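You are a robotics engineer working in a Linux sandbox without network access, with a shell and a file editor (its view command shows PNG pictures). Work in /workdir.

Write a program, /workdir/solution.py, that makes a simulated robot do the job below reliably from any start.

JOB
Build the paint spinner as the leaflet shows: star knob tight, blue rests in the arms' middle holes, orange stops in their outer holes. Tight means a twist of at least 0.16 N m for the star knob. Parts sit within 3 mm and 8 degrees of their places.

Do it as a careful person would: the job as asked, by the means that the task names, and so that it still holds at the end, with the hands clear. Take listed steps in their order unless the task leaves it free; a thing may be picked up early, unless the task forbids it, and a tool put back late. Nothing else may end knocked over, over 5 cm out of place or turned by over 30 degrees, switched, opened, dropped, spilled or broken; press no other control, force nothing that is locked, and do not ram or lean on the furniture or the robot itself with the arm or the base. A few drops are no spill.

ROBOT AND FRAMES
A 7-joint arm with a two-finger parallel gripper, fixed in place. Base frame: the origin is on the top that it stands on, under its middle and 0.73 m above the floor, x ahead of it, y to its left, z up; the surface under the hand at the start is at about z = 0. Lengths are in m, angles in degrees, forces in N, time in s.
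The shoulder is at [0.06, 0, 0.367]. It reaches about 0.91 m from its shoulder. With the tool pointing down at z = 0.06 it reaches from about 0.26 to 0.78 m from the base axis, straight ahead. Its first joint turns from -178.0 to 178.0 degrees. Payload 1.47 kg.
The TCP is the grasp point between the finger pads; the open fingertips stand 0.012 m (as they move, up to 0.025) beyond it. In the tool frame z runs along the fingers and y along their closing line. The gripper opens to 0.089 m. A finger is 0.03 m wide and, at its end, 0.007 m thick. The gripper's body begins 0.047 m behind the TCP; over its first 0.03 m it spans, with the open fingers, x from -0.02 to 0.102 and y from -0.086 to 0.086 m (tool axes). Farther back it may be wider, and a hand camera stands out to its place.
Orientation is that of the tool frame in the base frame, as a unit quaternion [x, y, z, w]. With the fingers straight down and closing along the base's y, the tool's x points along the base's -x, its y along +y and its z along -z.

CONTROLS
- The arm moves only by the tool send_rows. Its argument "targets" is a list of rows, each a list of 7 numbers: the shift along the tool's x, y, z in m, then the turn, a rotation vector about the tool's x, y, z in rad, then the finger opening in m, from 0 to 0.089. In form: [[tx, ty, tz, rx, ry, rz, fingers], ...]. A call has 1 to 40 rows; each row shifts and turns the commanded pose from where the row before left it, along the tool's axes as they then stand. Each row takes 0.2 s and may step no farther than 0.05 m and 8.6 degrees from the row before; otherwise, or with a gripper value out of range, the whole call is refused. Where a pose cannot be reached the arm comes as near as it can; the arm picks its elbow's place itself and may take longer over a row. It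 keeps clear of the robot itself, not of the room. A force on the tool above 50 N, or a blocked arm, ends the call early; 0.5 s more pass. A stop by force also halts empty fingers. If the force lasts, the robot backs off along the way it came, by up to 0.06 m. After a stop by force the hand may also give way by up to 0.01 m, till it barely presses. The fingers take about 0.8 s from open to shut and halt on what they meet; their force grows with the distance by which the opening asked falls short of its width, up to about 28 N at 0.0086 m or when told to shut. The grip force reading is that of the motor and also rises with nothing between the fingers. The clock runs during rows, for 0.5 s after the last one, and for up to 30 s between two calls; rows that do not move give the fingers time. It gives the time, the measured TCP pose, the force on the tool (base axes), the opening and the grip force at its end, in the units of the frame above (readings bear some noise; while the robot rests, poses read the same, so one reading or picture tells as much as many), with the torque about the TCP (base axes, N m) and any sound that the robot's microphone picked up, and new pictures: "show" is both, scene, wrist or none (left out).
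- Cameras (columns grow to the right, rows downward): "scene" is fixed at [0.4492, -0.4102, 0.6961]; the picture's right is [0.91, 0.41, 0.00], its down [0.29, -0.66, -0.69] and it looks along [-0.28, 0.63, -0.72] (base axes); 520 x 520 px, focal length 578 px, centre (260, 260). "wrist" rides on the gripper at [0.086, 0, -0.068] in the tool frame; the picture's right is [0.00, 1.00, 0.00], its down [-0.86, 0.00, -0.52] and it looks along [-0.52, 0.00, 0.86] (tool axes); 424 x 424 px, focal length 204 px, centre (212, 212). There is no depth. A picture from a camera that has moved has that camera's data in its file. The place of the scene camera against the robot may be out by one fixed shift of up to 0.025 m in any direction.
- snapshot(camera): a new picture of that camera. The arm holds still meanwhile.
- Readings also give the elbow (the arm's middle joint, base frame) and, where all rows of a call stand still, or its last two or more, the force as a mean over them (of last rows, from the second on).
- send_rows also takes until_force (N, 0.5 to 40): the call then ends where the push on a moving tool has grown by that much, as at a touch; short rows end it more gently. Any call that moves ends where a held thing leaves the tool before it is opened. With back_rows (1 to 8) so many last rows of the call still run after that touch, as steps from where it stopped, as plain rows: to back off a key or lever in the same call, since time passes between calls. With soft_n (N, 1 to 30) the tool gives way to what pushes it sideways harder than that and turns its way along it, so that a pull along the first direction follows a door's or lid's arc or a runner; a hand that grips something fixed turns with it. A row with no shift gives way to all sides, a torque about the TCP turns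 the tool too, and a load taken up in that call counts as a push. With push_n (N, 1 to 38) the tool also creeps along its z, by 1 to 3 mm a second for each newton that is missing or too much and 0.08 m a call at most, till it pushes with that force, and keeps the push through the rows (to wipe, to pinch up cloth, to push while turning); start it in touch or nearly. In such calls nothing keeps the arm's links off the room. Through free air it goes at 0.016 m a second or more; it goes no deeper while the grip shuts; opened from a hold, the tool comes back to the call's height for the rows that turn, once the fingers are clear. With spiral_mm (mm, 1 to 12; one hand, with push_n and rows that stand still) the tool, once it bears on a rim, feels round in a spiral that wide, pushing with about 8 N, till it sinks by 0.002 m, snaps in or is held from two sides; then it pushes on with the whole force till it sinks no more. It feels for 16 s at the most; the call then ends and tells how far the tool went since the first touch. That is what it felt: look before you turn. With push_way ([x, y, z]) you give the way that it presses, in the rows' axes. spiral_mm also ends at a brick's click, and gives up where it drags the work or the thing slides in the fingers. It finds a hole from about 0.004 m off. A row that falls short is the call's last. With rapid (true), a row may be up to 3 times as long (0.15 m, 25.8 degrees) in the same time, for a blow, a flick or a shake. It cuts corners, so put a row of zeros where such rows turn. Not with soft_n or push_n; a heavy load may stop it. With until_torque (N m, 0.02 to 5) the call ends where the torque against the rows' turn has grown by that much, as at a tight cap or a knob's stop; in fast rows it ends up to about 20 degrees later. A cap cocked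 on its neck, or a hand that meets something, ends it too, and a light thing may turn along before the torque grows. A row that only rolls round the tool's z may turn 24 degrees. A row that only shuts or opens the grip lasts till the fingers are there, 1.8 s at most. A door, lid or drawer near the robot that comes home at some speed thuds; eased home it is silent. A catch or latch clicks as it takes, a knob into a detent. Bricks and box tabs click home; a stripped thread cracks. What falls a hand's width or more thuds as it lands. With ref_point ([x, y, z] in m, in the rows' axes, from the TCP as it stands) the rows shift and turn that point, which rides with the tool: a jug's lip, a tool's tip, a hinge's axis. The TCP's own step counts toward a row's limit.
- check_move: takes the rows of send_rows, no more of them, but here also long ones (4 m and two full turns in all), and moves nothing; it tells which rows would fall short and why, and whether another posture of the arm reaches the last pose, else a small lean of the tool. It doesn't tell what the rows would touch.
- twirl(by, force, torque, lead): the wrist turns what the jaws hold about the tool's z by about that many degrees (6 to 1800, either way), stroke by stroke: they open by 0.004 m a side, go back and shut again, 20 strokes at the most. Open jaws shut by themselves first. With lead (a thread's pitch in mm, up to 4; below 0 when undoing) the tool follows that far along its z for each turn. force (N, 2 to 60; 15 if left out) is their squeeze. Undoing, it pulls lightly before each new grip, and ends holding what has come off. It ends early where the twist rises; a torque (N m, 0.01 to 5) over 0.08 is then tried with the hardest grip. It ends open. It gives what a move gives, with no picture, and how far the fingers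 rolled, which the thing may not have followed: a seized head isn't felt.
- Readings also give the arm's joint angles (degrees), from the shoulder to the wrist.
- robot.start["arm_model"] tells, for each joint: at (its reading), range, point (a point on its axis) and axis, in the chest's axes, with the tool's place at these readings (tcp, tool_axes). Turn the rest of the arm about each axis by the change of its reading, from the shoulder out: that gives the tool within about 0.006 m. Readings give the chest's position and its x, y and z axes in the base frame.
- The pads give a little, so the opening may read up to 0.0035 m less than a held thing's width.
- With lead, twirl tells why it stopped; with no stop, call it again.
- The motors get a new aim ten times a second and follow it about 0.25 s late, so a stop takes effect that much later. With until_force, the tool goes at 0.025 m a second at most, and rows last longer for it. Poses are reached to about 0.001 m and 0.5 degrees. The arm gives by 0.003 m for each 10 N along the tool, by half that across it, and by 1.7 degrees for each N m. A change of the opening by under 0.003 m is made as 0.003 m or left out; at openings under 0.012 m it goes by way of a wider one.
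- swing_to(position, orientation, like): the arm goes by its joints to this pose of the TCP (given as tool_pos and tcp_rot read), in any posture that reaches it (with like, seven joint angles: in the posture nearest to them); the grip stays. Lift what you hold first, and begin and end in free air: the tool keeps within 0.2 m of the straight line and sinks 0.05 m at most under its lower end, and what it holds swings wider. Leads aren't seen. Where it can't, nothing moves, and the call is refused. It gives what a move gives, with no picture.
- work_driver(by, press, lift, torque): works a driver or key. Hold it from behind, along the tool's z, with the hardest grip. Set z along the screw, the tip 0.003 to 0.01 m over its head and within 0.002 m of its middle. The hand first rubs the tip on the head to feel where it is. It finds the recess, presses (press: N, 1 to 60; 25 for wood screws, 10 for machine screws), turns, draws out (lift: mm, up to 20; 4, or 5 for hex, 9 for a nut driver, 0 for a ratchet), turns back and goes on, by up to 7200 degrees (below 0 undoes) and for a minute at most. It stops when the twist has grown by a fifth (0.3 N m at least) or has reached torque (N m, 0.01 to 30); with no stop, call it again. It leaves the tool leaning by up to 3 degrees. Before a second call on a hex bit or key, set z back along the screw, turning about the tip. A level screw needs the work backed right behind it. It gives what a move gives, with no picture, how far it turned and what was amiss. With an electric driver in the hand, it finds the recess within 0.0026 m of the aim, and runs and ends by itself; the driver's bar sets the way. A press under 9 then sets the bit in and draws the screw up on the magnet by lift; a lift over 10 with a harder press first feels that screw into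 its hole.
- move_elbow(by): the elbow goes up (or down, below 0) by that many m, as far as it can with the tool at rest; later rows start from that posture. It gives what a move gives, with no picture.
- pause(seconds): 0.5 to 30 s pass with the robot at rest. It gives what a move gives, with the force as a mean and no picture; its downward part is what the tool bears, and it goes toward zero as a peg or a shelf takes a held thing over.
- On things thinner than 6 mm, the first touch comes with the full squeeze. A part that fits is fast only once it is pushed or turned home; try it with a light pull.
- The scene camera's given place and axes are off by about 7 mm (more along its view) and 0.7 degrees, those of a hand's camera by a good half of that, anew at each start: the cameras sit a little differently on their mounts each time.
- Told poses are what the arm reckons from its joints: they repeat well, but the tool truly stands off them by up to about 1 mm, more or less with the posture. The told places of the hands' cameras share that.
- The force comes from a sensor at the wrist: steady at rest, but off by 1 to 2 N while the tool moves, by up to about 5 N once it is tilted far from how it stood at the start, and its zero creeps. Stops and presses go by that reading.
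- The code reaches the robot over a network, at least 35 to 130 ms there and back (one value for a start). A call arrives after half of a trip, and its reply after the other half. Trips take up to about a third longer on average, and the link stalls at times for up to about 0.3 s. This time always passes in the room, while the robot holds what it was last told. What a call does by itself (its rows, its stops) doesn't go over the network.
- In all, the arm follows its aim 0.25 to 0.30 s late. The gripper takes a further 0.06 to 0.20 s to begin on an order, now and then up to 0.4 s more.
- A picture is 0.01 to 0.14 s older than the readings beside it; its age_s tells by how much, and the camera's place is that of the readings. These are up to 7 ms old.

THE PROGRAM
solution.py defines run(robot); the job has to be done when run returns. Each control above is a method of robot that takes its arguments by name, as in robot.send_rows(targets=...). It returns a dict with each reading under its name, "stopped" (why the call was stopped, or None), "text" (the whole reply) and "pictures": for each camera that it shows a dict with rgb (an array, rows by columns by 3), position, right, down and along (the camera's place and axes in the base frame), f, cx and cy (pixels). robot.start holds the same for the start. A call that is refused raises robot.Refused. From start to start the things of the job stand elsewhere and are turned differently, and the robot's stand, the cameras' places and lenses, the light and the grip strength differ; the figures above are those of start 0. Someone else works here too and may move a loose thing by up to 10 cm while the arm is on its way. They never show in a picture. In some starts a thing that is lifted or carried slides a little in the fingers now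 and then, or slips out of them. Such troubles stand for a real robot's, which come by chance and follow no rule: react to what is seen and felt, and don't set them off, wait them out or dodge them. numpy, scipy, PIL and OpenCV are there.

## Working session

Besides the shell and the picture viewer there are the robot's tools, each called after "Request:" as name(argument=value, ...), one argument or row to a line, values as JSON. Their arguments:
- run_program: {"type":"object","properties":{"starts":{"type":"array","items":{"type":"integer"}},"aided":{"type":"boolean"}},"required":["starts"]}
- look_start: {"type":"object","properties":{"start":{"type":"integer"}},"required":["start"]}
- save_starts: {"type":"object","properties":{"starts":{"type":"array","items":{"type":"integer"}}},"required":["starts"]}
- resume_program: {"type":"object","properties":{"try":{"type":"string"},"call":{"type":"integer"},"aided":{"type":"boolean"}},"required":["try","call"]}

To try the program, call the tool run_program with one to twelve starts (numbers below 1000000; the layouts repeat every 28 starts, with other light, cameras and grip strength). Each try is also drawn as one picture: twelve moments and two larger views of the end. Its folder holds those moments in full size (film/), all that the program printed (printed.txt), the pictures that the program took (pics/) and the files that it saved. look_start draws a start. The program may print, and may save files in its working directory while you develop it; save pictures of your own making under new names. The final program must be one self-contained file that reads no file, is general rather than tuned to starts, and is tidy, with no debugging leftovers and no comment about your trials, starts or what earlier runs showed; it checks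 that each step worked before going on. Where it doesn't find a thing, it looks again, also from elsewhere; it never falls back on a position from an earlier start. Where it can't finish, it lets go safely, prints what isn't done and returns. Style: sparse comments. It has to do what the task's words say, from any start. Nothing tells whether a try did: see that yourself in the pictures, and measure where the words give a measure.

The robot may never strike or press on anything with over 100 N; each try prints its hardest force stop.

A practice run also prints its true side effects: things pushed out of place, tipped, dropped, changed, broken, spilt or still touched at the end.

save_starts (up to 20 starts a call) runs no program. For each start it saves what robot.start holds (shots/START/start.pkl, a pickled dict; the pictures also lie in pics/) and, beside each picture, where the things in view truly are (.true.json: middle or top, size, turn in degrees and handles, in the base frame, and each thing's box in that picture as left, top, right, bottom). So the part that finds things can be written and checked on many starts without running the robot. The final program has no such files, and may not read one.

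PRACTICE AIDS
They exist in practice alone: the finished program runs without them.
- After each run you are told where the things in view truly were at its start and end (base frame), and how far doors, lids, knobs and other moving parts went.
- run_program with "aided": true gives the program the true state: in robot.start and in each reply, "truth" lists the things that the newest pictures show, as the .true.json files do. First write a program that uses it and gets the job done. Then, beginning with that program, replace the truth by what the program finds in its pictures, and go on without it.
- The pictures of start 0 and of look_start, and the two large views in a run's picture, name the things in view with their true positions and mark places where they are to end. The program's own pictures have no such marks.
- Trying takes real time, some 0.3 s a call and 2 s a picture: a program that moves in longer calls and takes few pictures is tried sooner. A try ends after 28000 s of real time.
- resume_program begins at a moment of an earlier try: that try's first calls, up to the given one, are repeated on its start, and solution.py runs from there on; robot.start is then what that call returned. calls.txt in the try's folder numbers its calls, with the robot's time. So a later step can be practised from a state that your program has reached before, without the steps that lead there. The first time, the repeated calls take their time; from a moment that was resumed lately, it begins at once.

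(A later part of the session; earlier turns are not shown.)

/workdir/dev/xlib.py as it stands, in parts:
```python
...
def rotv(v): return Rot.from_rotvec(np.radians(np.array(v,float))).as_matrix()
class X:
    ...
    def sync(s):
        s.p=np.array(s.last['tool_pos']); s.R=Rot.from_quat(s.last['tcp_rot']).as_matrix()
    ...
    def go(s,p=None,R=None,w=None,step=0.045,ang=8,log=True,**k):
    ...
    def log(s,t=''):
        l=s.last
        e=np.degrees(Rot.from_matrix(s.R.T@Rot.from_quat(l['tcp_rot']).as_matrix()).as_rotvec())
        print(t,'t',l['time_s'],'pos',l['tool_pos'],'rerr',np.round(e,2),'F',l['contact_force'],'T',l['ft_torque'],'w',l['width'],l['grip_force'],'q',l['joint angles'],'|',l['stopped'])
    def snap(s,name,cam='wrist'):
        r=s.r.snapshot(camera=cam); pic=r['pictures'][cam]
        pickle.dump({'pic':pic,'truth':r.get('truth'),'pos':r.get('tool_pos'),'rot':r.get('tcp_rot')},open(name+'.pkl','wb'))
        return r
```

View /workdir/pics/parts.png

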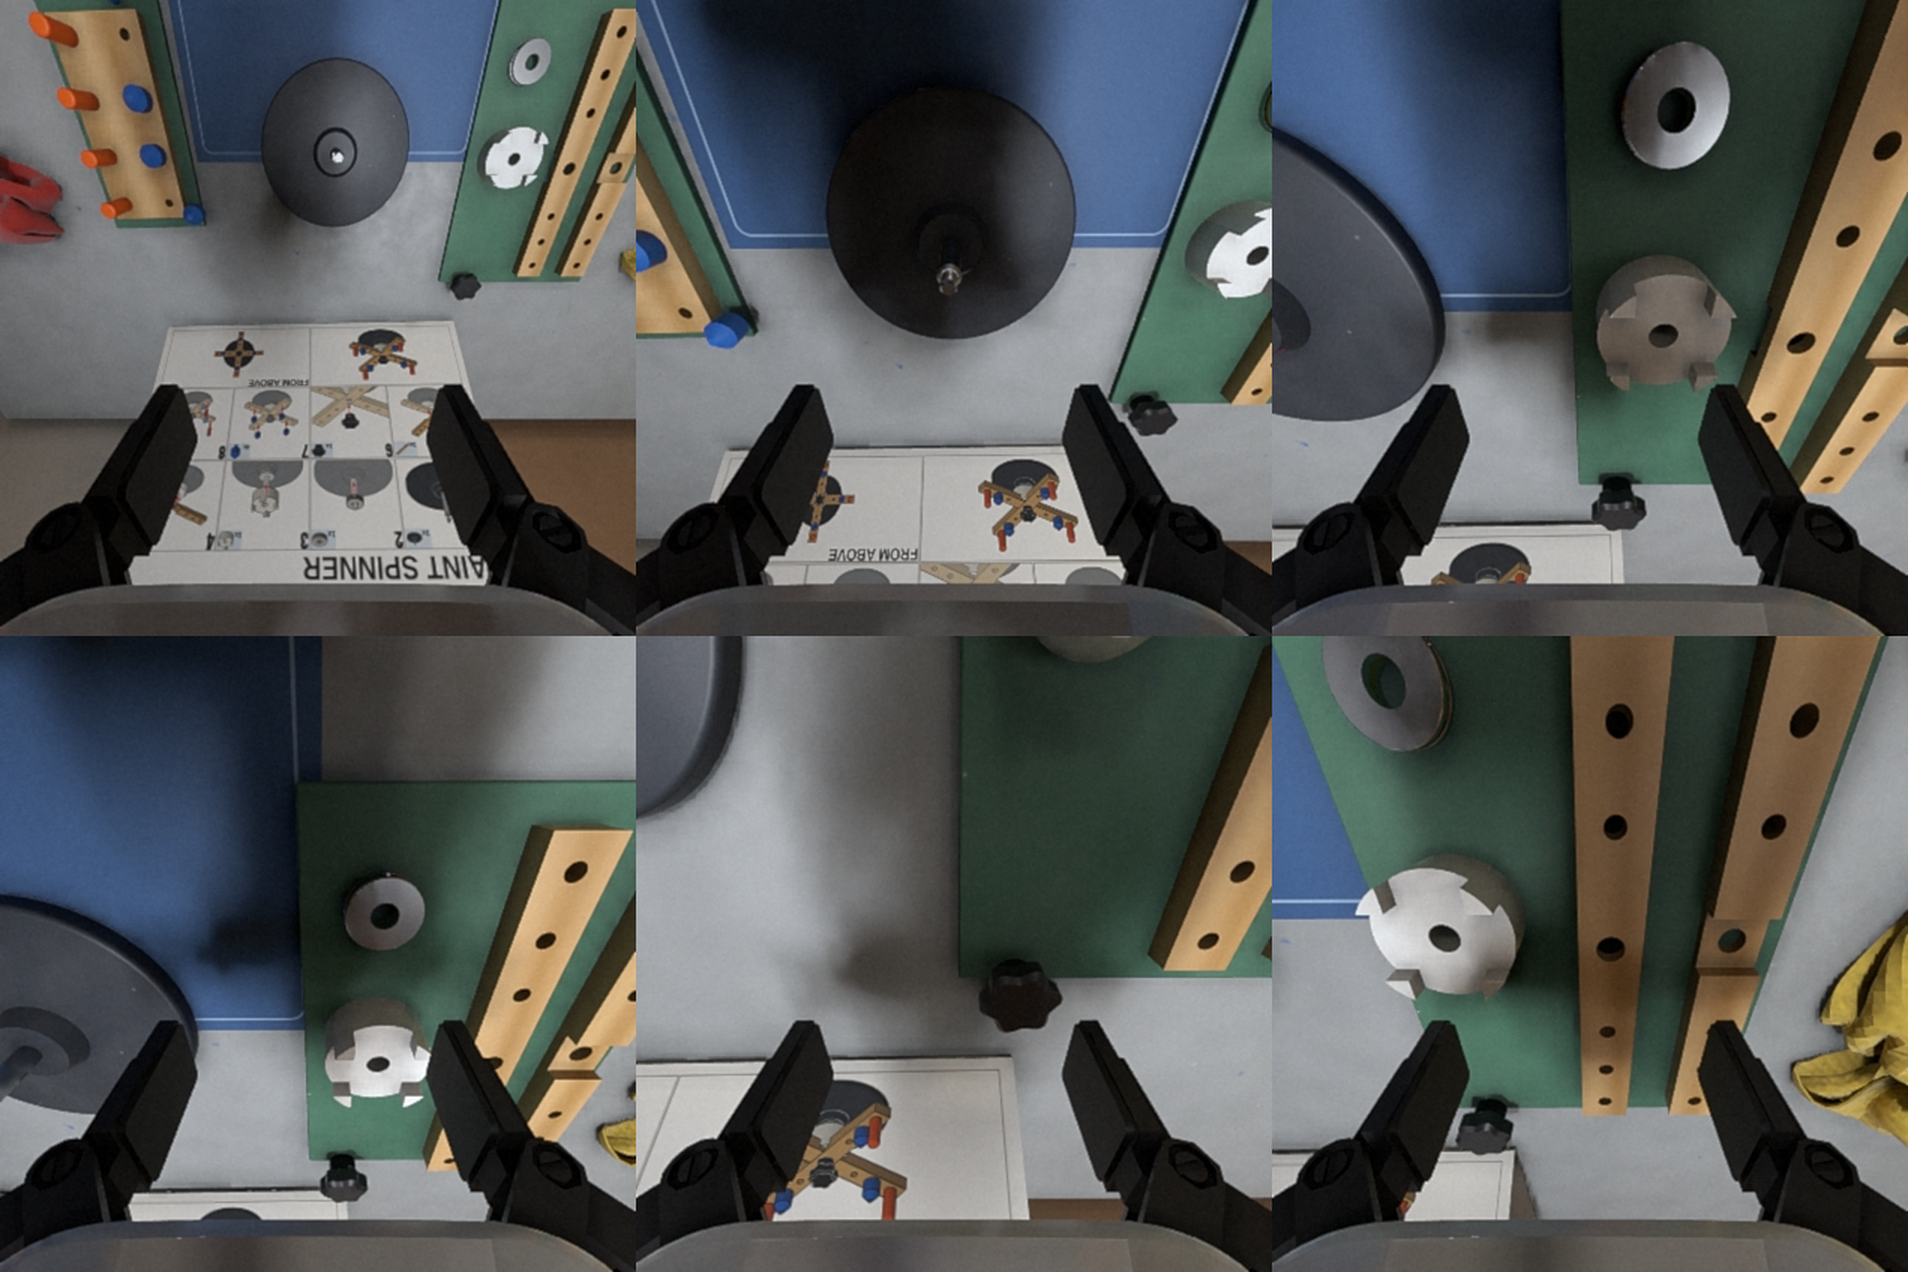

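```bash
cd /workdir; cat > dev/t1.py <<'EOF'
import pickle, numpy as np
from PIL import Image
from scipy.spatial.transform import Rotation as Rot
np.set_printoptions(precision=4,suppress=True,linewidth=200)
W=Image.new('RGB',(424*4,200*3))
for s in range(28):
    d=pickle.load(open(f'shots/{s}/start.pkl','rb'))
    R=Rot.from_quat(d['tcp_rot']).as_matrix(); p=np.array(d['tool_pos']); c=d['pictures']['wrist']
    if s<12:
        print(s,R.T@(c['position']-p),R.T@c['right'],R.T@c['along'],c['f'])
        W.paste(Image.fromarray(c['rgb'][224:]),(s%4*424,s//4*200))
    m=d['arm_model']
    # zero configuration
    pts=np.array(m['point']);ax=np.array(m['axis']);q=-np.radians(m['at'])
    T=np.eye(4);P=[];A=[]
    for i in range(7):
        P.append(T[:3,:3]@pts[i]+T[:3,3]);A.append(T[:3,:3]@ax[i])
        Ri=Rot.from_rotvec(ax[i]/np.linalg.norm(ax[i])*q[i]).as_matrix();Ti=np.eye(4);Ti[:3,:3]=Ri;Ti[:3,3]=pts[i]-Ri@pts[i];T=T@Ti
    if s in(0,3,9):
        print(np.c_[P,A]);print(T[:3,:3]@m['tcp']+T[:3,3]);print(T[:3,:3]@np.array(m['tool_axes']).T, m['range'])
W.save('pics/fing.png')
EOF
python3 dev/t1.py; python3 -c "import cv2,scipy,numpy;print(cv2.__version__,scipy.__version__,numpy.__version__)"; python3 -c "import torch" ; python3 -c "import numba"; python3 -c "import matplotlib"; which gcc g++ cc; cat runs/004_start7/calls.txt | head -5 | cut -c1-200
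```

```text
0 [ 0.0856 -0.0009 -0.0678] [-0.001   1.      0.0011] [-0.5161 -0.0014  0.8566] 203.9
[[ 0.06    0.      0.      0.      0.      1.    ]
 [ 0.06    0.      0.     -0.0001  1.      0.    ]
 [ 0.0601  0.      0.293   0.0001  0.      1.    ]
 [ 0.1126  0.      0.293   0.      1.      0.    ]
 [ 0.0352 -0.      0.6354  0.     -0.0001  0.9999]
 [ 0.0352 -0.      0.6354  0.0001  1.      0.0001]
 [-0.0409  0.      0.7325 -0.0001 -0.0001  1.    ]]
[-0.0409  0.      0.8823]
[[-1.      0.     -0.0001]
 [-0.     -1.     -0.0001]
 [-0.0001 -0.0001  1.    ]] [[-175.0, 175.0], [-116.0, 118.0], [-175.0, 175.0], [-3.0, 181.0], [-175.0, 175.0], [-95.0, 178.0], [-175.0, 175.0]]
1 [ 0.0851  0.0003 -0.0675] [-0.0009  1.     -0.0017] [-0.518   0.0009  0.8553] 203.9
2 [ 0.0852  0.0008 -0.0676] [ 0.0007  1.     -0.0016] [-0.5168  0.0018  0.8562] 203.9
3 [ 0.0859  0.0013 -0.0677] [ 0.0002  1.     -0.0004] [-0.517   0.0005  0.856 ] 203.9
[[ 0.06    0.      0.      0.      0.      1.    ]
 [ 0.06    0.      0.      0.      1.      0.    ]
 [ 0.06    0.      0.293   0.      0.      1.    ]
 [ 0.1125  0.      0.293   0.      1.      0.    ]
 [ 0.0351 -0.      0.6355  0.     -0.      1.0001]
 [ 0.0351 -0.      0.6355  0.0001  1.      0.    ]
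 [-0.0409 -0.      0.7326  0.     -0.      1.    ]]
[-0.0409 -0.      0.8824]
[[-1.     -0.0001  0.    ]
 [ 0.0001 -1.     -0.    ]
 [ 0.     -0.      1.    ]] [[-175.0, 175.0], [-116.0, 118.0], [-175.0, 175.0], [-3.0, 181.0], [-175.0, 175.0], [-95.0, 178.0], [-175.0, 175.0]]
4 [ 0.0872  0.0005 -0.0676] [ 0.0015  1.     -0.0008] [-0.5169  0.0015  0.856 ] 203.9
5 [ 0.0868  0.0011 -0.0677] [-0.0005  1.      0.    ] [-0.5171 -0.0003  0.8559] 203.9
6 [ 0.0862  0.0021 -0.0676] [0.     1.     0.0004] [-0.5166 -0.0004  0.8562] 203.9
7 [ 0.0859 -0.0016 -0.0674] [-0.0009  1.     -0.0025] [-0.517   0.0018  0.856 ] 203.9
8 [ 0.0876 -0.0002 -0.0679] [0.    1.    0.001] [-0.518  -0.0009  0.8554] 203.9
9 [ 0.0875 -0.001  -0.0676] [-0.0019  1.      0.001 ] [-0.5179 -0.0019  0.8554] 203.9
[[ 0.06    0.      0.      0.      0.      1.    ]
 [ 0.06    0.      0.      0.0001  1.      0.    ]
 [ 0.06    0.      0.293   0.      0.      1.    ]
 [ 0.1125  0.      0.293  -0.      1.     -0.    ]
 [ 0.0349  0.      0.6355 -0.0001  0.      1.    ]
 [ 0.0349  0.      0.6355 -0.0001  1.     -0.    ]
 [-0.0411  0.      0.7325 -0.     -0.      1.    ]]
[-0.041   0.0001  0.8823]
[[-1.      0.0001 -0.    ]
 [-0.0001 -1.     -0.    ]
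 [-0.     -0.      1.    ]] [[-175.0, 175.0], [-116.0, 118.0], [-175.0, 175.0], [-3.0, 181.0], [-175.0, 175.0], [-95.0, 178.0], [-175.0, 175.0]]
10 [ 0.0863  0.0016 -0.0677] [-0.0018  1.      0.0003] [-0.5163 -0.0012  0.8564] 203.9
11 [ 0.0856  0.0006 -0.0679] [0.0004 1.     0.0011] [-0.5157 -0.0008  0.8567] 203.9
4.12.0 1.16.1 2.3.5
1 1.8 s send_rows
2 1.9 s snapshot
3 3.7 s send_rows
4 3.8 s snapshot
5 5.1 s send_rowsTraceback (most recent call last):
  File "<string>", line 1, in <module>
    import torch
ModuleNotFoundError: No module named 'torch'
Traceback (most recent call last):
  File "<string>", line 1, in <module>
    import numba
ModuleNotFoundError: No module named 'numba'
Traceback (most recent call last):
  File "<string>", line 1, in <module>
    import matplotlib
ModuleNotFoundError: No module named 'matplotlib'
which: no gcc in (/usr/local/sbin:/usr/local/bin:/usr/sbin:/usr/bin:/sbin:/bin)
which: no g++ in (/usr/local/sbin:/usr/local/bin:/usr/sbin:/usr/bin:/sbin:/bin)
which: no cc in (/usr/local/sbin:/usr/local/bin:/usr/sbin:/usr/bin:/sbin:/bin)
```

View /workdir/pics/fing.png

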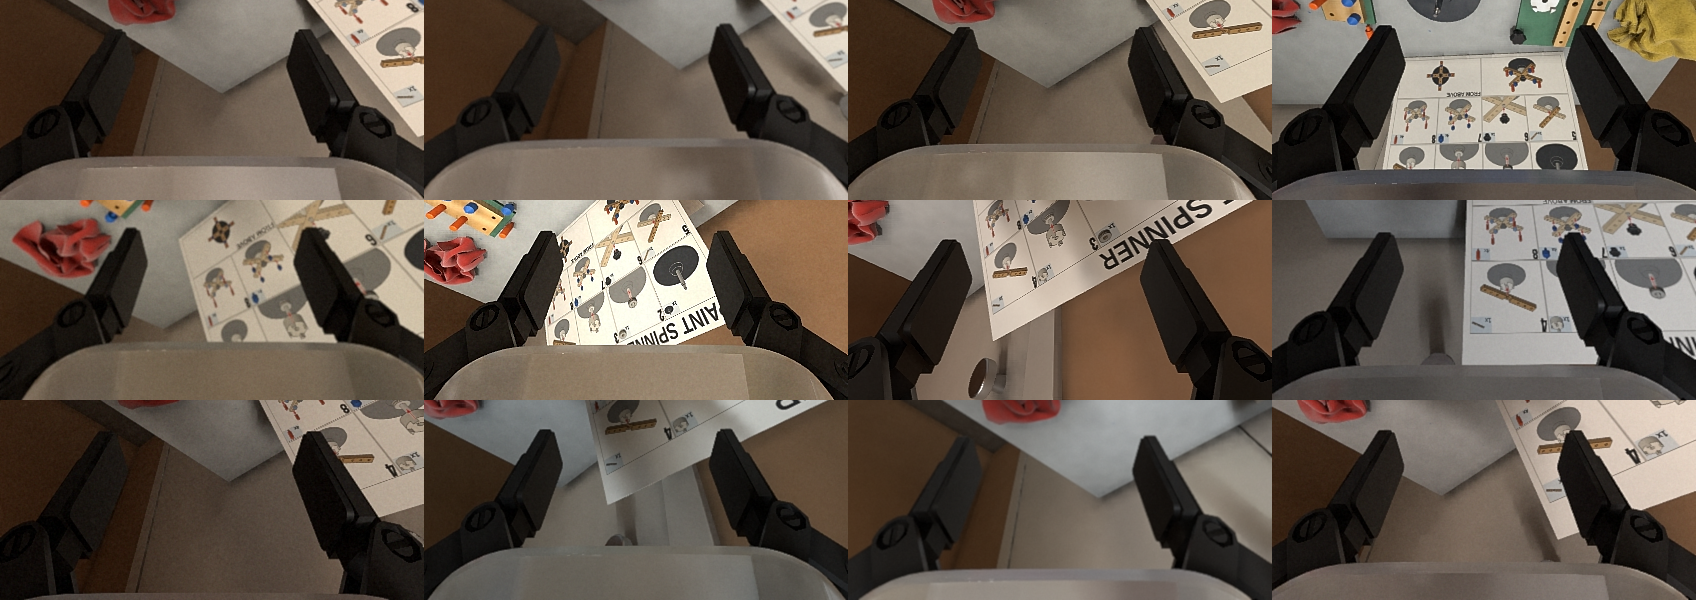

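```bash
cd /workdir; cat > dev/t2.py <<'EOF'
import pickle, numpy as np, cv2
from PIL import Image
def top(c,z,x0=-0.3,x1=0.4,y0=-0.3,y1=0.4,res=0.001):
    xs=np.arange(x1,x0,-res); ys=np.arange(y1,y0,-res)
    P=np.stack(np.broadcast_arrays(xs[:,None],ys[None,:],z),-1)-c['position']
    d=P@c['along']; u=c['cx']+c['f']*(P@c['right'])/d-0.5; v=c['cy']+c['f']*(P@c['down'])/d-0.5
    im=cv2.remap(c['rgb'],u.astype('f4'),v.astype('f4'),cv2.INTER_LINEAR)
    im=(255*(im/255.)**0.6).astype('u1')
    for g in np.arange(-0.3,0.41,0.1):
        col=(255,0,0) if abs(g)<1e-6 else (255,255,0)
        k=int(round((x1-g)/res)); cv2.line(im,(0,k),(699,k),col,1)
        k=int(round((y1-g)/res)); cv2.line(im,(k,0),(k,699),col,1)
    return im[:700,:700]
ims=[top(pickle.load(open(f'shots/{s}/start.pkl','rb'))['pictures']['scene'],0.1) for s in (10,14)]
Image.fromarray(np.hstack(ims)).save('pics/plate.png')
EOF
python3 dev/t2.py
```

```text
(no output)
```

View /workdir/pics/plate.png

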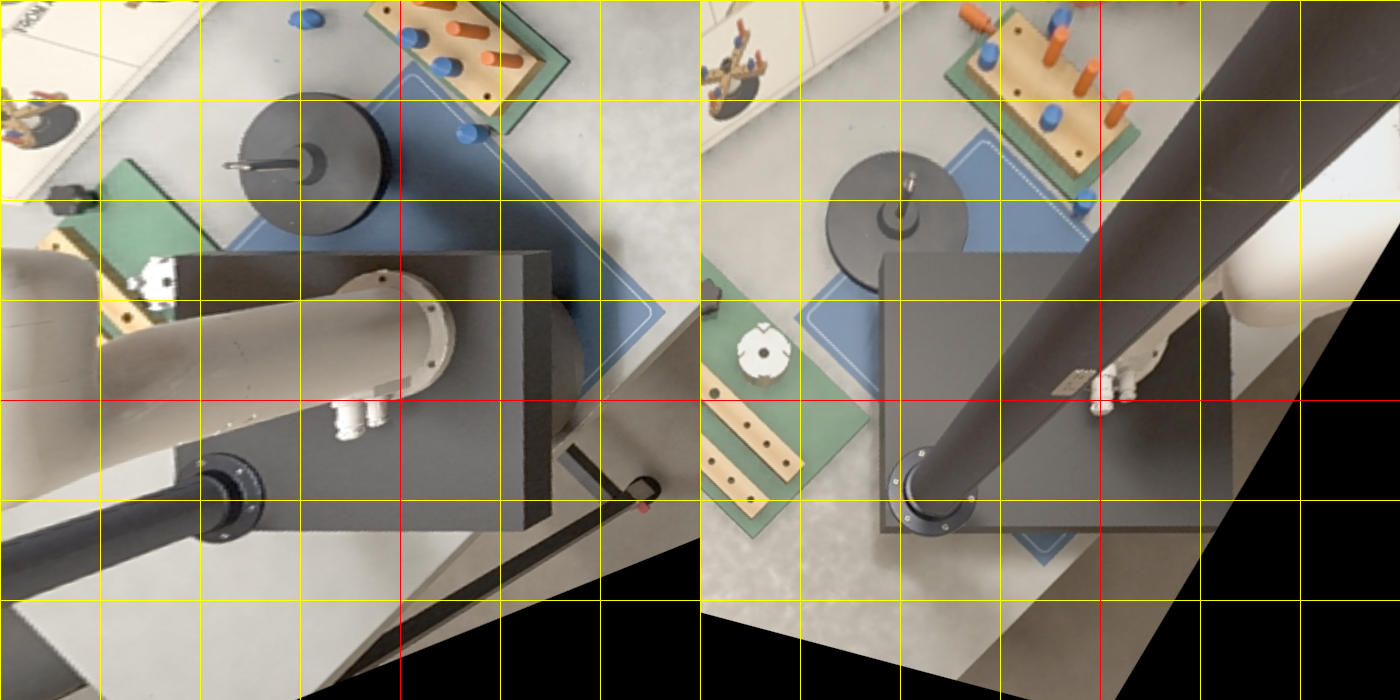

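```bash
cd /workdir; cat >> dev/xlib.py <<'EOF'
JP=np.array([[0.06,0,0.367],[0.06,0,0.367],[0.06,0,0.66],[0.1125,0,0.66],[0.035,0,1.0025],[0.035,0,1.0025],[-0.041,0,1.0995]])
JA=[2,1,2,1,2,1,2]
TCP0=np.array([-0.041,0,1.2493]); TOOL0=np.diag([-1.,-1,1])
LO=np.radians([-175,-116,-175,-3,-175,-95,-175]); HI=np.radians([175,118,175,181,175,178,175])
def fk(q):
    q=np.atleast_2d(q); n=len(q)
    R=np.tile(np.eye(3),(n,1,1)); p=np.tile(JP[0],(n,1)); P=[];A=[]
    for i in range(7):
        if i: p=p+R@(JP[i]-JP[i-1])
        P.append(p);A.append(R[:,:,JA[i]])
        c,s=np.cos(q[:,i]),np.sin(q[:,i]); M=np.tile(np.eye(3),(n,1,1))
        a,b=(0,1) if JA[i]==2 else (2,0)
        M[:,a,a]=c;M[:,b,b]=c;M[:,a,b]=-s;M[:,b,a]=s
        R=R@M
    return p+R@(TCP0-JP[6]),R@TOOL0,np.stack(P,1),np.stack(A,1)
def ik(p,R,q3=0.,seed=None,it=40):
    p=np.atleast_2d(p); n=len(p); R=np.broadcast_to(R,(n,3,3))
    az=np.arctan2(p[:,1],p[:,0]-0.06)
    q=np.zeros((n,7)); q[:,0]=az; q[:,1]=0.1;q[:,3]=2.3;q[:,5]=0.7
    q[:,6]=(az-np.arctan2(R[:,1,0],R[:,0,0])+np.pi)%(2*np.pi)-np.pi
    if seed is not None: q[:]=seed
    q[:,2]=q3
    for k in range(it):
        t,Rt,P,A=fk(q)
        e=np.c_[p-t,0.3*Rot.from_matrix(R@Rt.transpose(0,2,1)).as_rotvec()]
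        J=np.concatenate([np.cross(A,t[:,None]-P),0.3*A],2).transpose(0,2,1); J[:,:,2]=0
        d=(J.transpose(0,2,1)@np.linalg.solve(J@J.transpose(0,2,1)+1e-5*np.eye(6),e[...,None]))[...,0]
        d*=np.minimum(1,0.4/(np.abs(d).max(1,keepdims=True)+1e-9)); q+=d
    return q,np.linalg.norm(e,axis=1)
def tool(az,tilt=0):
    c,s=np.cos(np.radians(az)),np.sin(np.radians(az))
    return np.array([[c,s,0],[s,-c,0],[0,0,-1.]])@rotv([0,-tilt,0])
def swing(x,p,R,q3=0.,q=None):
    if q is None: q=ik(np.array(p,float),R,q3)[0][0]
    x.last=x.r.swing_to(position=[float(v) for v in p],orientation=[float(v) for v in Rot.from_matrix(R).as_quat()],like=[float(v) for v in np.degrees(q)])
    x.p=np.array(p,float);x.R=R; x.log('swing %s %s'%(np.round(p,3),np.round(np.degrees(q),1))); x.sync()
EOF
cat > dev/t3.py <<'EOF'
exec(open('dev/xlib.py').read())
np.set_printoptions(precision=1,suppress=True,linewidth=200)
d=pickle.load(open('shots/0/start.pkl','rb'));print(fk(np.radians(d['arm_model']['at']))[0]*1000,d['tool_pos'])
print(tool(0,30)*10)
for z in (0.02,0.09):
  for t in (0,20,-20,45):
    for r in (0.14,0.17,0.2,0.25,0.72,0.77):
        q,e=ik([0.06+r,0,z],tool(0,t)); print(z,t,r,np.degrees(q[0]),e*1000)
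EOF
python3 dev/t3.py
```

```text
[[419.1  34.5 319.3]] [0.4191, 0.0346, 0.3192]
[[  8.7   0.   -5. ]
 [  0.  -10.    0. ]
 [ -5.    0.   -8.7]]
0.02 0 0.14 [  0.   30.4   0.  184.    0.  -34.4   0. ] [0.]
0.02 0 0.17 [  0.   25.5   0.  180.3   0.  -25.8   0. ] [0.]
0.02 0 0.2 [  0.   23.2   0.  176.    0.  -19.2   0. ] [0.]
0.02 0 0.25 [  0.   22.5   0.  168.1   0.  -10.5   0. ] [0.]
0.02 0 0.72 [ 0.  80.5  0.  38.1  0.  61.2  0. ] [2.9]
0.02 0 0.77 [ 0.  76.4  0.  44.8  0.  58.1  0. ] [50.5]
0.02 20 0.14 [  0.   18.2   0.  172.6   0.    9.1   0. ] [0.]
0.02 20 0.17 [  0.   19.    0.  167.5   0.   13.5   0. ] [0.]
0.02 20 0.2 [  0.   20.3   0.  162.3   0.   17.4   0. ] [0.]
0.02 20 0.25 [  0.   23.4   0.  153.1   0.   23.5   0. ] [0.]
0.02 20 0.72 [ 0.  76.1  0.  42.7  0.  80.6  0. ] [88.]
0.02 20 0.77 [ 0.  76.2  0.  41.9  0.  81.2  0. ] [136.5]
0.02 -20 0.14 [  0.   76.3   0.  179.4   0.  -95.8   0. ] [0.]
0.02 -20 0.17 [  0.   64.1   0.  179.5   0.  -83.6   0. ] [0.]
0.02 -20 0.2 [  0.   54.1   0.  178.3   0.  -72.4   0. ] [0.]
0.02 -20 0.25 [  0.   42.7   0.  174.1   0.  -56.8   0. ] [0.]
0.02 -20 0.72 [ 0.  65.1  0.  75.7  0.  19.1  0. ] [0.]
0.02 -20 0.77 [ 0.  77.8  0.  50.6  0.  31.7  0. ] [0.]
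0.02 45 0.14 [  0.   30.5   0.  151.3   0.   43.2   0. ] [0.]
0.02 45 0.17 [  0.   32.1   0.  145.7   0.   47.2   0. ] [0.]
0.02 45 0.2 [  0.   34.    0.  139.9   0.   51.1   0. ] [0.]
0.02 45 0.25 [  0.   37.9   0.  129.7   0.   57.4   0. ] [0.]
0.02 45 0.72 [  0.   78.4   0.   40.1   0.  104.4   0. ] [192.5]
0.02 45 0.77 [  0.   77.7   0.   40.1   0.  103.6   0. ] [236.1]
0.09 0 0.14 [  0.  -29.7   0.  194.7   0.   15.    0. ] [0.]
0.09 0 0.17 [  0.  -17.5   0.  188.2   0.    9.3   0. ] [0.]
0.09 0 0.2 [  0.  -10.5   0.  182.3   0.    8.2   0. ] [0.]
0.09 0 0.25 [  0.   -2.2   0.  172.7   0.    9.5   0. ] [0.]
0.09 0 0.72 [ 0.  75.5  0.  35.9  0.  68.6  0. ] [0.]
0.09 0 0.77 [ 0.  72.4  0.  41.5  0.  66.   0. ] [45.7]
0.09 20 0.14 [  0.   -9.9   0.  177.1   0.   32.8   0. ] [0.]
0.09 20 0.17 [  0.   -4.7   0.  171.3   0.   33.3   0. ] [0.]
0.09 20 0.2 [  0.   -0.1   0.  165.6   0.   34.5   0. ] [0.]
0.09 20 0.25 [  0.    6.8   0.  155.8   0.   37.4   0. ] [0.]
0.09 20 0.72 [ 0.  72.1  0.  40.1  0.  87.5  0. ] [84.1]
0.09 20 0.77 [ 0.  72.   0.  40.1  0.  87.3  0. ] [132.7]
0.09 -20 0.14 [  0.  -44.9   0.  211.7   0.   -6.8   0. ] [0.]
0.09 -20 0.17 [  0.   25.5   0.  194.2   0.  -59.7   0. ] [0.]
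0.09 -20 0.2 [  0.   14.2   0.  191.5   0.  -45.7   0. ] [0.]
0.09 -20 0.25 [  0.    9.7   0.  184.2   0.  -33.9   0. ] [0.]
0.09 -20 0.72 [ 0.  55.5  0.  80.7  0.  23.8  0. ] [0.]
0.09 -20 0.77 [ 0.  67.2  0.  58.3  0.  34.4  0. ] [0.]
0.09 45 0.14 [  0.   13.5   0.  155.5   0.   56.    0. ] [0.]
0.09 45 0.17 [  0.   16.7   0.  149.6   0.   58.7   0. ] [0.]
0.09 45 0.2 [  0.   19.9   0.  143.6   0.   61.5   0. ] [0.]
0.09 45 0.25 [  0.   25.5   0.  133.1   0.   66.4   0. ] [0.]
0.09 45 0.72 [  0.   73.7   0.   40.1   0.  109.3   0. ] [186.4]
0.09 45 0.77 [  0.   73.3   0.   40.1   0.  108.2   0. ] [230.6]
```

```bash
cd /workdir; cat > dev/e2.py <<'EOF'
def run(robot):
    x=X(robot)
    F=np.array([0.226,0.184,0])
    x.go(x.p+[0,0,0.08]); x.sync()
    swing(x,[0.33,0.1,0.36],tool(20))
    print(x.last['text'])
    swing(x,[0.28,0.2,0.25],tool(45)); x.snap('s0')
    # calibration views round the arms
    C=np.array([0.05,0.375,0])
    k=0
    for az,z in ((90,0.12),(150,0.12),(210,0.14),(30,0.12),(-30,0.14),(90,0.06)):
        R=tool(az)
        swing(x,C+[0,0,0.2],R)
        x.go(C+[0,0,z],R);x.sync(); x.snap('c%d'%k); k+=1
        x.go(C+[0,0,0.2],R);x.sync()
    # foot views
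    for az,t in ((45,0),(-20,0),(100,0),(0,25),(45,40)):
        R=tool(az,t)
        swing(x,F+[0.02,0.02,0.2],R)
        x.go(F+[0.02,0.02,0.125],R);x.sync(); x.snap('f%d'%k); k+=1
        x.go(F+[0.02,0.02,0.2],R);x.sync()
    R=tool(0,0)
    swing(x,F+[0,0,0.15],R)
    x.go(w=0.0); x.go(); x.snap('shut')
    x.go(F+[0,0,0.12]); x.sync()
    x.go(F+[0,0,0.08],until_force=3); x.sync(); print(x.last['text'])
    x.go(F+[0,0,0.12]); x.sync()
    x.go(w=0.04);
    x.go(F+[0,0,0.082+0.015]);x.sync(); x.go(w=0); 
    x.go(w=0.04);
    x.go(F+[0,0,0.07]);x.sync(); x.go(w=0); 
    x.go(x.p+[0.01,0,0],until_force=25); print(x.last['truth'][0])
    x.go(w=0.04); x.sync()
    x.go(F+[0,0,0.15]);x.sync()
    for p,R in (([0.163,0.094,0.1],tool(42,0)),([0.163,0.094,0.1],tool(42,25)),([0.18,0.118,0.09],tool(42,20)),([0.136,0.247,0.1],tool(90,0)),([0.16,0.23,0.085],tool(0,0)),([0.241,-0.025,0.025],tool(0,0)),([0.033,0.248,0.02],tool(90,0))):
        rows=x.rows(np.array(p)+[0,0,0.06],R,0.04,step=1,ang=180); x.p=np.array(p)+[0,0,0.06]; x.R=R
        rows+=x.rows(p,R,0.04,step=1,ang=180); x.sync()
        print(p,robot.check_move(targets=rows))
EOF
cat dev/xlib.py dev/e2.py > solution.py
```

```text
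(no output)
```

Request:
run_program(
  starts=[0],
  aided=true,
)

```text
start 0: the program ran to its end; ended at 77 s after 71 calls; force stops 0; side effects: none; picture: runs/005_start0/film.png
truly, at the start (base frame, m): spinner foot middle [0.226, 0.184, 0.043], turned -45.0 degrees; spinner hub middle [0.124, 0.365, 0.024], turned 102.0 degrees; spinner arm middle [0.004, 0.406, 0.015], turned 56.0 degrees; spinner arm middle [0.05, 0.375, 0.015], turned 56.0 degrees; blue canvas rest middle [0.354, -0.089, 0.017], turned 137.0 degrees; blue canvas rest middle [0.33, 0.018, 0.027], turned -45.0 degrees; blue canvas rest middle [0.363, 0.052, 0.027], turned -45.0 degrees; blue canvas rest middle [0.482, 0.064, 0.017], turned -54.0 degrees; orange canvas stop middle [0.331, -0.051, 0.034], turned -45.0 degrees; orange canvas stop middle [0.365, -0.017, 0.034], turned -45.0 degrees; orange canvas stop middle [0.399, 0.017, 0.034], turned -45.0 degrees; orange canvas stop middle [0.445, 0.091, 0.024], turned -88.0 degrees; star knob middle [0.229, 0.385, 0.012], turned 83.0 degrees; peg board middle [0.364, 0.018, 0.011], turned -45.0 degrees; red tea towel middle [0.56, -0.097, 0.019], its own corners [[0.561, -0.046, 0.001], [0.475, -0.085, 0.024], [0.479, -0.14, 0.003], [0.655, -0.185, 0.001]], 33% lying open; spinner leaflet middle [0.433, 0.4, 0.133], turned -44.0 degrees
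truly, at the end (base frame, m): spinner foot middle [0.223, 0.237, 0.043], turned -50.0 degrees; spinner hub middle [0.124, 0.365, 0.024], turned 102.0 degrees; spinner arm middle [0.004, 0.406, 0.015], turned 56.0 degrees; spinner arm middle [0.05, 0.375, 0.015], turned 56.0 degrees; blue canvas rest middle [0.354, -0.089, 0.017], turned 137.0 degrees; blue canvas rest middle [0.33, 0.018, 0.027], turned -45.0 degrees; blue canvas rest middle [0.363, 0.052, 0.027], turned -45.0 degrees; blue canvas rest middle [0.482, 0.064, 0.017], turned -54.0 degrees; orange canvas stop middle [0.331, -0.051, 0.034], turned -45.0 degrees; orange canvas stop middle [0.365, -0.017, 0.034], turned -45.0 degrees; orange canvas stop middle [0.399, 0.017, 0.034], turned -45.0 degrees; orange canvas stop middle [0.445, 0.091, 0.024], turned -88.0 degrees; star knob middle [0.229, 0.385, 0.012], turned 83.0 degrees; peg board middle [0.364, 0.018, 0.011], turned -45.0 degrees; spinner parts board middle [0.06, 0.368, 0.004], turned -34.0 degrees; spinner leaflet middle [0.433, 0.4, 0.133], turned -44.0 degrees
egrees; no clear posture reaches the last pose from here; it does with the tool turned by [-11.0, -11.0, 0.0] degrees about the base axes)", 'truth': [{'name': 'spinner foot', 'centre': [0.223, 0.237, 0.043], 'size': [0.16, 0.16, 0.086], 'yaw': -50.0, 'tilt': 0, 'foot_top_z': [0.0, 0.086]}, {'name': 'thrust bearing', 'centre': [0.057, 0.261, 0.013], 'size': [0.034, 0.034, 0.01], 'yaw': -34.0, 'tilt': 0, 'foot_top_z': [0.008, 0.018]}, {'name': 'spinner hub', 'centre': [0.124, 0.365, 0.024], 'size': [0.055, 0.055, 0.031], 'yaw': 102.0, 'tilt': 0, 'foot_top_z': [0.008, 0.039]}, {'name': 'spinner arm', 'centre': [0.004, 0.406, 0.015], 'size': [0.25, 0.028, 0.014], 'yaw': 56.0, 'tilt': 0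, 'foot_top_z': [0.008, 0.022]}, {'name': 'spinner arm', 'centre': [0.05, 0.375, 0.015], 'size': [0.25, 0.028, 0.014], 'yaw': 56.0, 'tilt': 180, 'foot_top_z': [0.008, 0.022]}, {'name': 'blue canvas rest', 'centre': [0.354, -0.089, 0.017], 'size': [0.022, 0.022, 0.034], 'yaw': 137.0, 'tilt': 0, 'foot_top_z': [0.0, 0.034]}, {'name': 'blue canvas rest', 'centre': [0.33, 0.018, 0.027], 'size': [0.022, 0.022, 0.034], 'yaw': -45.0, 'tilt': 0, 'foot_top_z': [0.01, 0.044]}, {'name': 'blue canvas rest', 'centre': [0.363, 0.052, 0.027], 'size': [0.022, 0.022, 0.034], 'yaw': -45.0, 'tilt': 0, 'foot_top_z': [0.01, 0.044]}, {'name': 'blue canvas rest', 'centre': [0.482, 0.064, 0.017], 'size': [0.022, 0.022, 0.034], 'yaw': -54.0, 'tilt': 0, 'foot_top_z': [0.0, 0.034]}, {'name': 'orange canvas stop', 'centre': [0.331, -0.051, 0.034], 'size': [0.016, 0.016, 0.048], 'yaw': -45.0, 'tilt': 0, 'foot_top_z': [0.01, 0.058]}, {'name': 'orange canvas stop', 'centre': [0.365, -0.017, 0.034], 'size': [0.016, 0.016, 0.048], 'yaw': -45.0, 'tilt': 0, 'foot_top_z': [0.01, 0.058]}, {'name': 'orange canvas stop', 'centre': [0.399, 0.017, 0.034], 'size': [0.016, 0.016, 0.048], 'yaw': -45.0, 'tilt': 0, 'foot_top_z': [0.01, 0.058]}, {'name': 'orange canvas stop', 'centre': [0.445, 0.091, 0.024], 'size': [0.016, 0.016, 0.048], 'yaw': -88.0, 'tilt': 0, 'foot_top_z': [0.0, 0.048]}, {'name': 'star knob', 'centre': [0.229, 0.385, 0.012], 'size': [0.035, 0.035, 0.024], 'yaw': 83.0, 'tilt': 0, 'foot_top_z': [0.0, 0.025]}, {'name': 'peg board', 'centre': [0.364, 0.018, 0.011], 'size': [0.11, 0.206, 0.022], 'yaw': -45.0, 'tilt': 0, 'foot_top_z': [0.0, 0.022]}, {'name': 'spinner parts board', 'centre': [0.06, 0.368, 0.004], 'size': [0.19, 0.28, 0.008], 'yaw': -34.0, 'tilt': 0, 'foot_top_z': [0.0, 0.008]}], 'pictures':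 {}}
```

```bash
cd /workdir; cut -c1-420 runs/005_start0/printed.txt | sed -e "s/'truth.*//" | grep -v '^go \[0.05' | sed -n '1,18p;36,70p' | cut -c1-400
```

```text
go [0.4191 0.0346 0.3992] t 1.0 pos [0.419, 0.0345, 0.3992] rerr [ 0.   -0.11  0.  ] F [-0.3, 0.0, 0.4] T [-0.01, -0.03, 0.0] w 0.0888 0.1 q [79.6, -47.2, -52.0, 125.1, -35.4, 88.8, -140.6] | None
swing [0.33 0.1  0.36] [ 20.3 -37.9   0.  144.5  -0.   73.4   0.3] t 4.6 pos [0.3295, 0.1, 0.3602] rerr [-0.09 -0.13 -0.04] F [-0.4, -0.1, 0.0] T [0.03, -0.05, 0.01] w 0.0888 0.0 q [20.1, -37.9, 0.2, 144.5, 0.1, 73.5, 0.3] | None
time_s: 4.6
tool_pos: [0.3295, 0.1, 0.3602]
tcp_rot: [0.985, 0.174, -0.001, 0.001]
contact_force: [-0.4, -0.1, 0.0]
ft_torque: [0.03, -0.05, 0.01]
width: 0.0888
grip_force: 0.0
joint angles: [20.1, -37.9, 0.2, 144.5, 0.1, 73.5, 0.3]
elbow: [-0.07, -0.0471, 0.6308]
chest position: [-0.0, -0.0001, 0.367]
chest axes: [[1.0, 0.0, 0.0], [0.0, 1.0, 0.0], [0.0, 0.0, 1.0]]
swing [0.28 0.2  0.25] [ 42.3 -28.8   0.  157.2  -0.   51.6  -2.7] t 5.8 pos [0.2795, 0.2, 0.2497] rerr [-0.17 -0.19 -0.03] F [-0.3, -0.4, 0.2] T [0.06, -0.04, 0.0] w 0.0888 0.0 q [42.1, -28.7, 0.4, 157.2, 0.0, 51.7, -2.6] | None
swing [0.05  0.375 0.2  ] [ 91.5  -5.7   0.  146.6  -0.   39.1   1.5] t 8.4 pos [0.0509, 0.3755, 0.2003] rerr [-0.16  0.   -0.  ] F [-0.4, -0.4, 0.0] T [0.07, -0.05, 0.01] w 0.0888 0.1 q [87.1, -5.7, 4.4, 146.5, 0.3, 39.2, 1.3] | None
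swing [0.05  0.375 0.2  ] [ 91.5  -5.7   0.  146.6  -0.   39.1 -58.5] t 13.3 pos [0.0503, 0.3752, 0.1998] rerr [0.03 0.11 0.13] F [-0.6, 0.0, -0.1] T [0.0, -0.08, 0.0] w 0.0888 0.1 q [86.7, -5.7, 4.7, 146.7, 0.9, 39.0, -59.2] | None
swing [0.05  0.375 0.2  ] [  91.5   -5.7    0.   146.6    0.    39.1 -118.5] t 17.5 pos [0.05, 0.3752, 0.1996] rerr [-0.11 -0.03 -0.13] F [-0.3, 0.1, -0.3] T [-0.01, -0.05, 0.0] w 0.0888 0.0 q [86.7, -5.7, 4.9, 146.7, 0.8, 38.9, -119.1] | None
swing [0.05  0.375 0.2  ] [ 91.5  -5.7   0.  146.6  -0.   39.1  61.5] t 23.9 pos [0.0499, 0.375, 0.1994] rerr [-0.08 -0.14 -0.27] F [-0.2, 0.0, -0.4] T [-0.01, -0.03, 0.0] w 0.0888 0.0 q [86.4, -5.5, 5.2, 146.5, 0.9, 39.2, 60.6] | None
swing [0.226 0.184 0.15 ] [ 47.9 -22.4   0.  173.2   0.   29.2  47.9] t 60.6 pos [0.226, 0.1845, 0.15] rerr [0. 0. 0.] F [-0.5, -1.0, -0.1] T [0.14, -0.07, 0.0] w 0.0888 0.1 q [48.7, -22.3, -0.9, 173.1, -0.6, 29.2, 48.5] | None
go [0.226  0.1845 0.15  ] t 62.2 pos [0.2254, 0.184, 0.15] rerr [0.   0.   0.11] F [-0.3, -0.5, -0.3] T [0.06, -0.05, 0.01] w 0.0 19.0 q [48.6, -22.5, -0.8, 173.3, -0.6, 29.2, 48.5] | None
go [0.226  0.1845 0.15  ] t 63.0 pos [0.2254, 0.184, 0.15] rerr [0.   0.   0.11] F [-0.3, -0.4, -0.2] T [0.05, -0.04, 0.01] w 0.0 19.0 q [48.6, -22.5, -0.8, 173.3, -0.6, 29.2, 48.5] | None
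go [0.226 0.184 0.12 ] t 63.9 pos [0.2255, 0.1833, 0.1198] rerr [-0.11 -0.11  0.11] F [-0.3, -0.1, 0.0] T [0.01, -0.03, 0.01] w 0.0 18.7 q [48.5, -13.1, -0.7, 173.7, -0.5, 19.4, 48.3] | None
go [0.226 0.184 0.08 ] t 66.1 pos [0.2263, 0.1838, 0.0802] rerr [0.11 0.11 0.  ] F [-0.1, -0.4, 0.3] T [0.05, -0.02, 0.01] w 0.0 19.3 q [48.2, 1.0, -0.4, 172.8, -0.1, 6.2, 48.0] | None
time_s: 66.1
tool_pos: [0.2263, 0.1838, 0.0802]
tcp_rot: [1.0, -0.001, 0.0, 0.0]
contact_force: [-0.1, -0.4, 0.3]
ft_torque: [0.05, -0.02, 0.01]
width: 0.0
grip_force: 19.3
joint angles: [48.2, 1.0, -0.4, 172.8, -0.1, 6.2, 48.0]
elbow: [0.0989, 0.0429, 0.6589]
joints allow a turn about the tool's z of: [130.0, -220.0]
chest position: [-0.0, -0.0001, 0.367]
chest axes: [[1.0, 0.0, 0.0], [0.0, 1.0, 0.0], [0.0, 0.0, 1.0]]
go [0.226 0.184 0.12 ] t 66.9 pos [0.2257, 0.1839, 0.1201] rerr [ 0.11  0.11 -0.  ] F [0.0, -0.6, 0.0] T [0.07, 0.0, 0.0] w 0.0 18.9 q [48.0, -13.2, -0.1, 173.9, -0.2, 19.2, 48.2] | None
go [0.2257 0.1839 0.1201] t 68.2 pos [0.2259, 0.1841, 0.1202] rerr [0. 0. 0.] F [0.1, 0.0, 0.1] T [-0.01, 0.02, 0.0] w 0.0399 0.0 q [48.0, -13.2, -0.1, 173.8, -0.2, 19.2, 48.2] | None
go [0.226 0.184 0.097] t 69.0 pos [0.226, 0.184, 0.0964] rerr [-0.11  0.   -0.  ] F [-0.2, -0.2, -0.3] T [0.01, -0.03, 0.01] w 0.0399 0.0 q [47.9, -4.9, 0.1, 173.4, -0.1, 11.5, 48.1] | None
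go [0.226  0.184  0.0964] t 70.4 pos [0.226, 0.184, 0.0964] rerr [ 0.11 -0.    0.  ] F [0.0, 0.0, -0.1] T [-0.01, 0.01, 0.01] w 0.0 22.9 q [47.9, -5.0, 0.1, 173.5, -0.1, 11.4, 48.1] | None
go [0.226  0.184  0.0964] t 71.8 pos [0.226, 0.184, 0.0963] rerr [ 0.11 -0.    0.  ] F [-0.4, -0.2, -0.1] T [0.02, -0.06, 0.01] w 0.0399 0.1 q [47.8, -5.0, 0.1, 173.5, -0.1, 11.4, 48.1] | None
go [0.226 0.184 0.07 ] t 72.6 pos [0.226, 0.1847, 0.0704] rerr [0. 0. 0.] F [-0.2, -0.5, 0.5] T [0.08, -0.03, 0.01] w 0.0399 0.1 q [47.7, 4.6, 0.1, 172.2, -0.7, 3.0, 48.7] | None
go [0.226  0.1847 0.0704] t 73.8 pos [0.2265, 0.1847, 0.0703] rerr [0. 0. 0.] F [-0.3, -0.3, -0.1] T [0.04, -0.04, -0.01] w 0.0 23.3 q [47.7, 4.7, 0.1, 172.1, -0.7, 3.1, 48.6] | None
go [0.236  0.1847 0.0704] t 74.8 pos [0.2367, 0.1845, 0.0701] rerr [-0.   -0.11  0.  ] F [-0.5, -0.6, -0.5] T [0.08, -0.07, 0.01] w 0.0 22.8 q [45.9, 5.5, 0.2, 170.9, -0.4, 3.6, 46.6] | None
{'name': 'spinner foot', 'centre': [0.223, 0.237, 0.043], 'size': [0.16, 0.16, 0.086], 'yaw': -50.0, 'tilt': 0, 'foot_top_z': [0.0, 0.086]}
go [0.236  0.1847 0.0704] t 76.0 pos [0.2367, 0.1846, 0.0701] rerr [-0.   -0.11  0.  ] F [-0.3, -0.7, -0.5] T [0.09, -0.05, 0.0] w 0.0399 0.1 q [46.0, 5.5, 0.1, 170.9, -0.4, 3.6, 46.7] | None
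go [0.226 0.184 0.15 ] t 77.1 pos [0.2251, 0.184, 0.1507] rerr [ 0.11  0.23 -0.  ] F [-0.4, -0.5, -0.4] T [0.04, -0.05, 0.01] w 0.0399 0.1 q [49.2, -22.9, -1.4, 173.4, -1.2, 29.2, 49.1] | None
[0.163, 0.094, 0.1] {'stopped': None, 'text': 'would fall short: row 1, 2 (row 1: joint 2, 4 at its end (1 is at the shoulder); short by 0.024 m and 8.0 degrees; no clear posture reaches the last pose from here)', 'would fall short': 'row 1, 2 (row 1: joint 2, 4 at its end (1 is at the shoulder); short by 0.024 m and 8.0 degrees; no clear posture reaches the last pose from here)', 
[0.163, 0.094, 0.1] {'stopped': None, 'text': "would fall short: row 2 (row 2: the arm would meet the robot's body; short by 0.024 m and 0.0 degrees; no clear posture reaches the last pose from here)", 'would fall short': "row 2 (row 2: the arm would meet the robot's body; short by 0.024 m and 0.0 degrees; no clear posture reaches the last pose from here)", 
[0.18, 0.118, 0.09] {'stopped': None, 'text': 'every row is in reach', 'every row is in reach': '', 
[0.136, 0.247, 0.1] {'stopped': None, 'text': 'every row is in reach', 'every row is in reach': '', 
[0.16, 0.23, 0.085] {'stopped': None, 'text': 'every row is in reach', 'every row is in reach': '', 
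[0.241, -0.025, 0.025] {'stopped': None, 'text': 'every row is in reach', 'every row is in reach': '', 
[0.033, 0.248, 0.02] {'stopped': None, 'text': "would fall short: row 1, 2 (row 1: the arm would meet the robot's body; short by 0.116 m and 49.0 degrees; no clear posture reaches the last pose from here; it does with the tool turned by [-11.0, -11.0, 0.0] degrees about the base axes)", 'would fall short': "row 1, 2 (row 1: the arm would meet the robot's body; short by 0.116 m and 49.0 degrees; no
```

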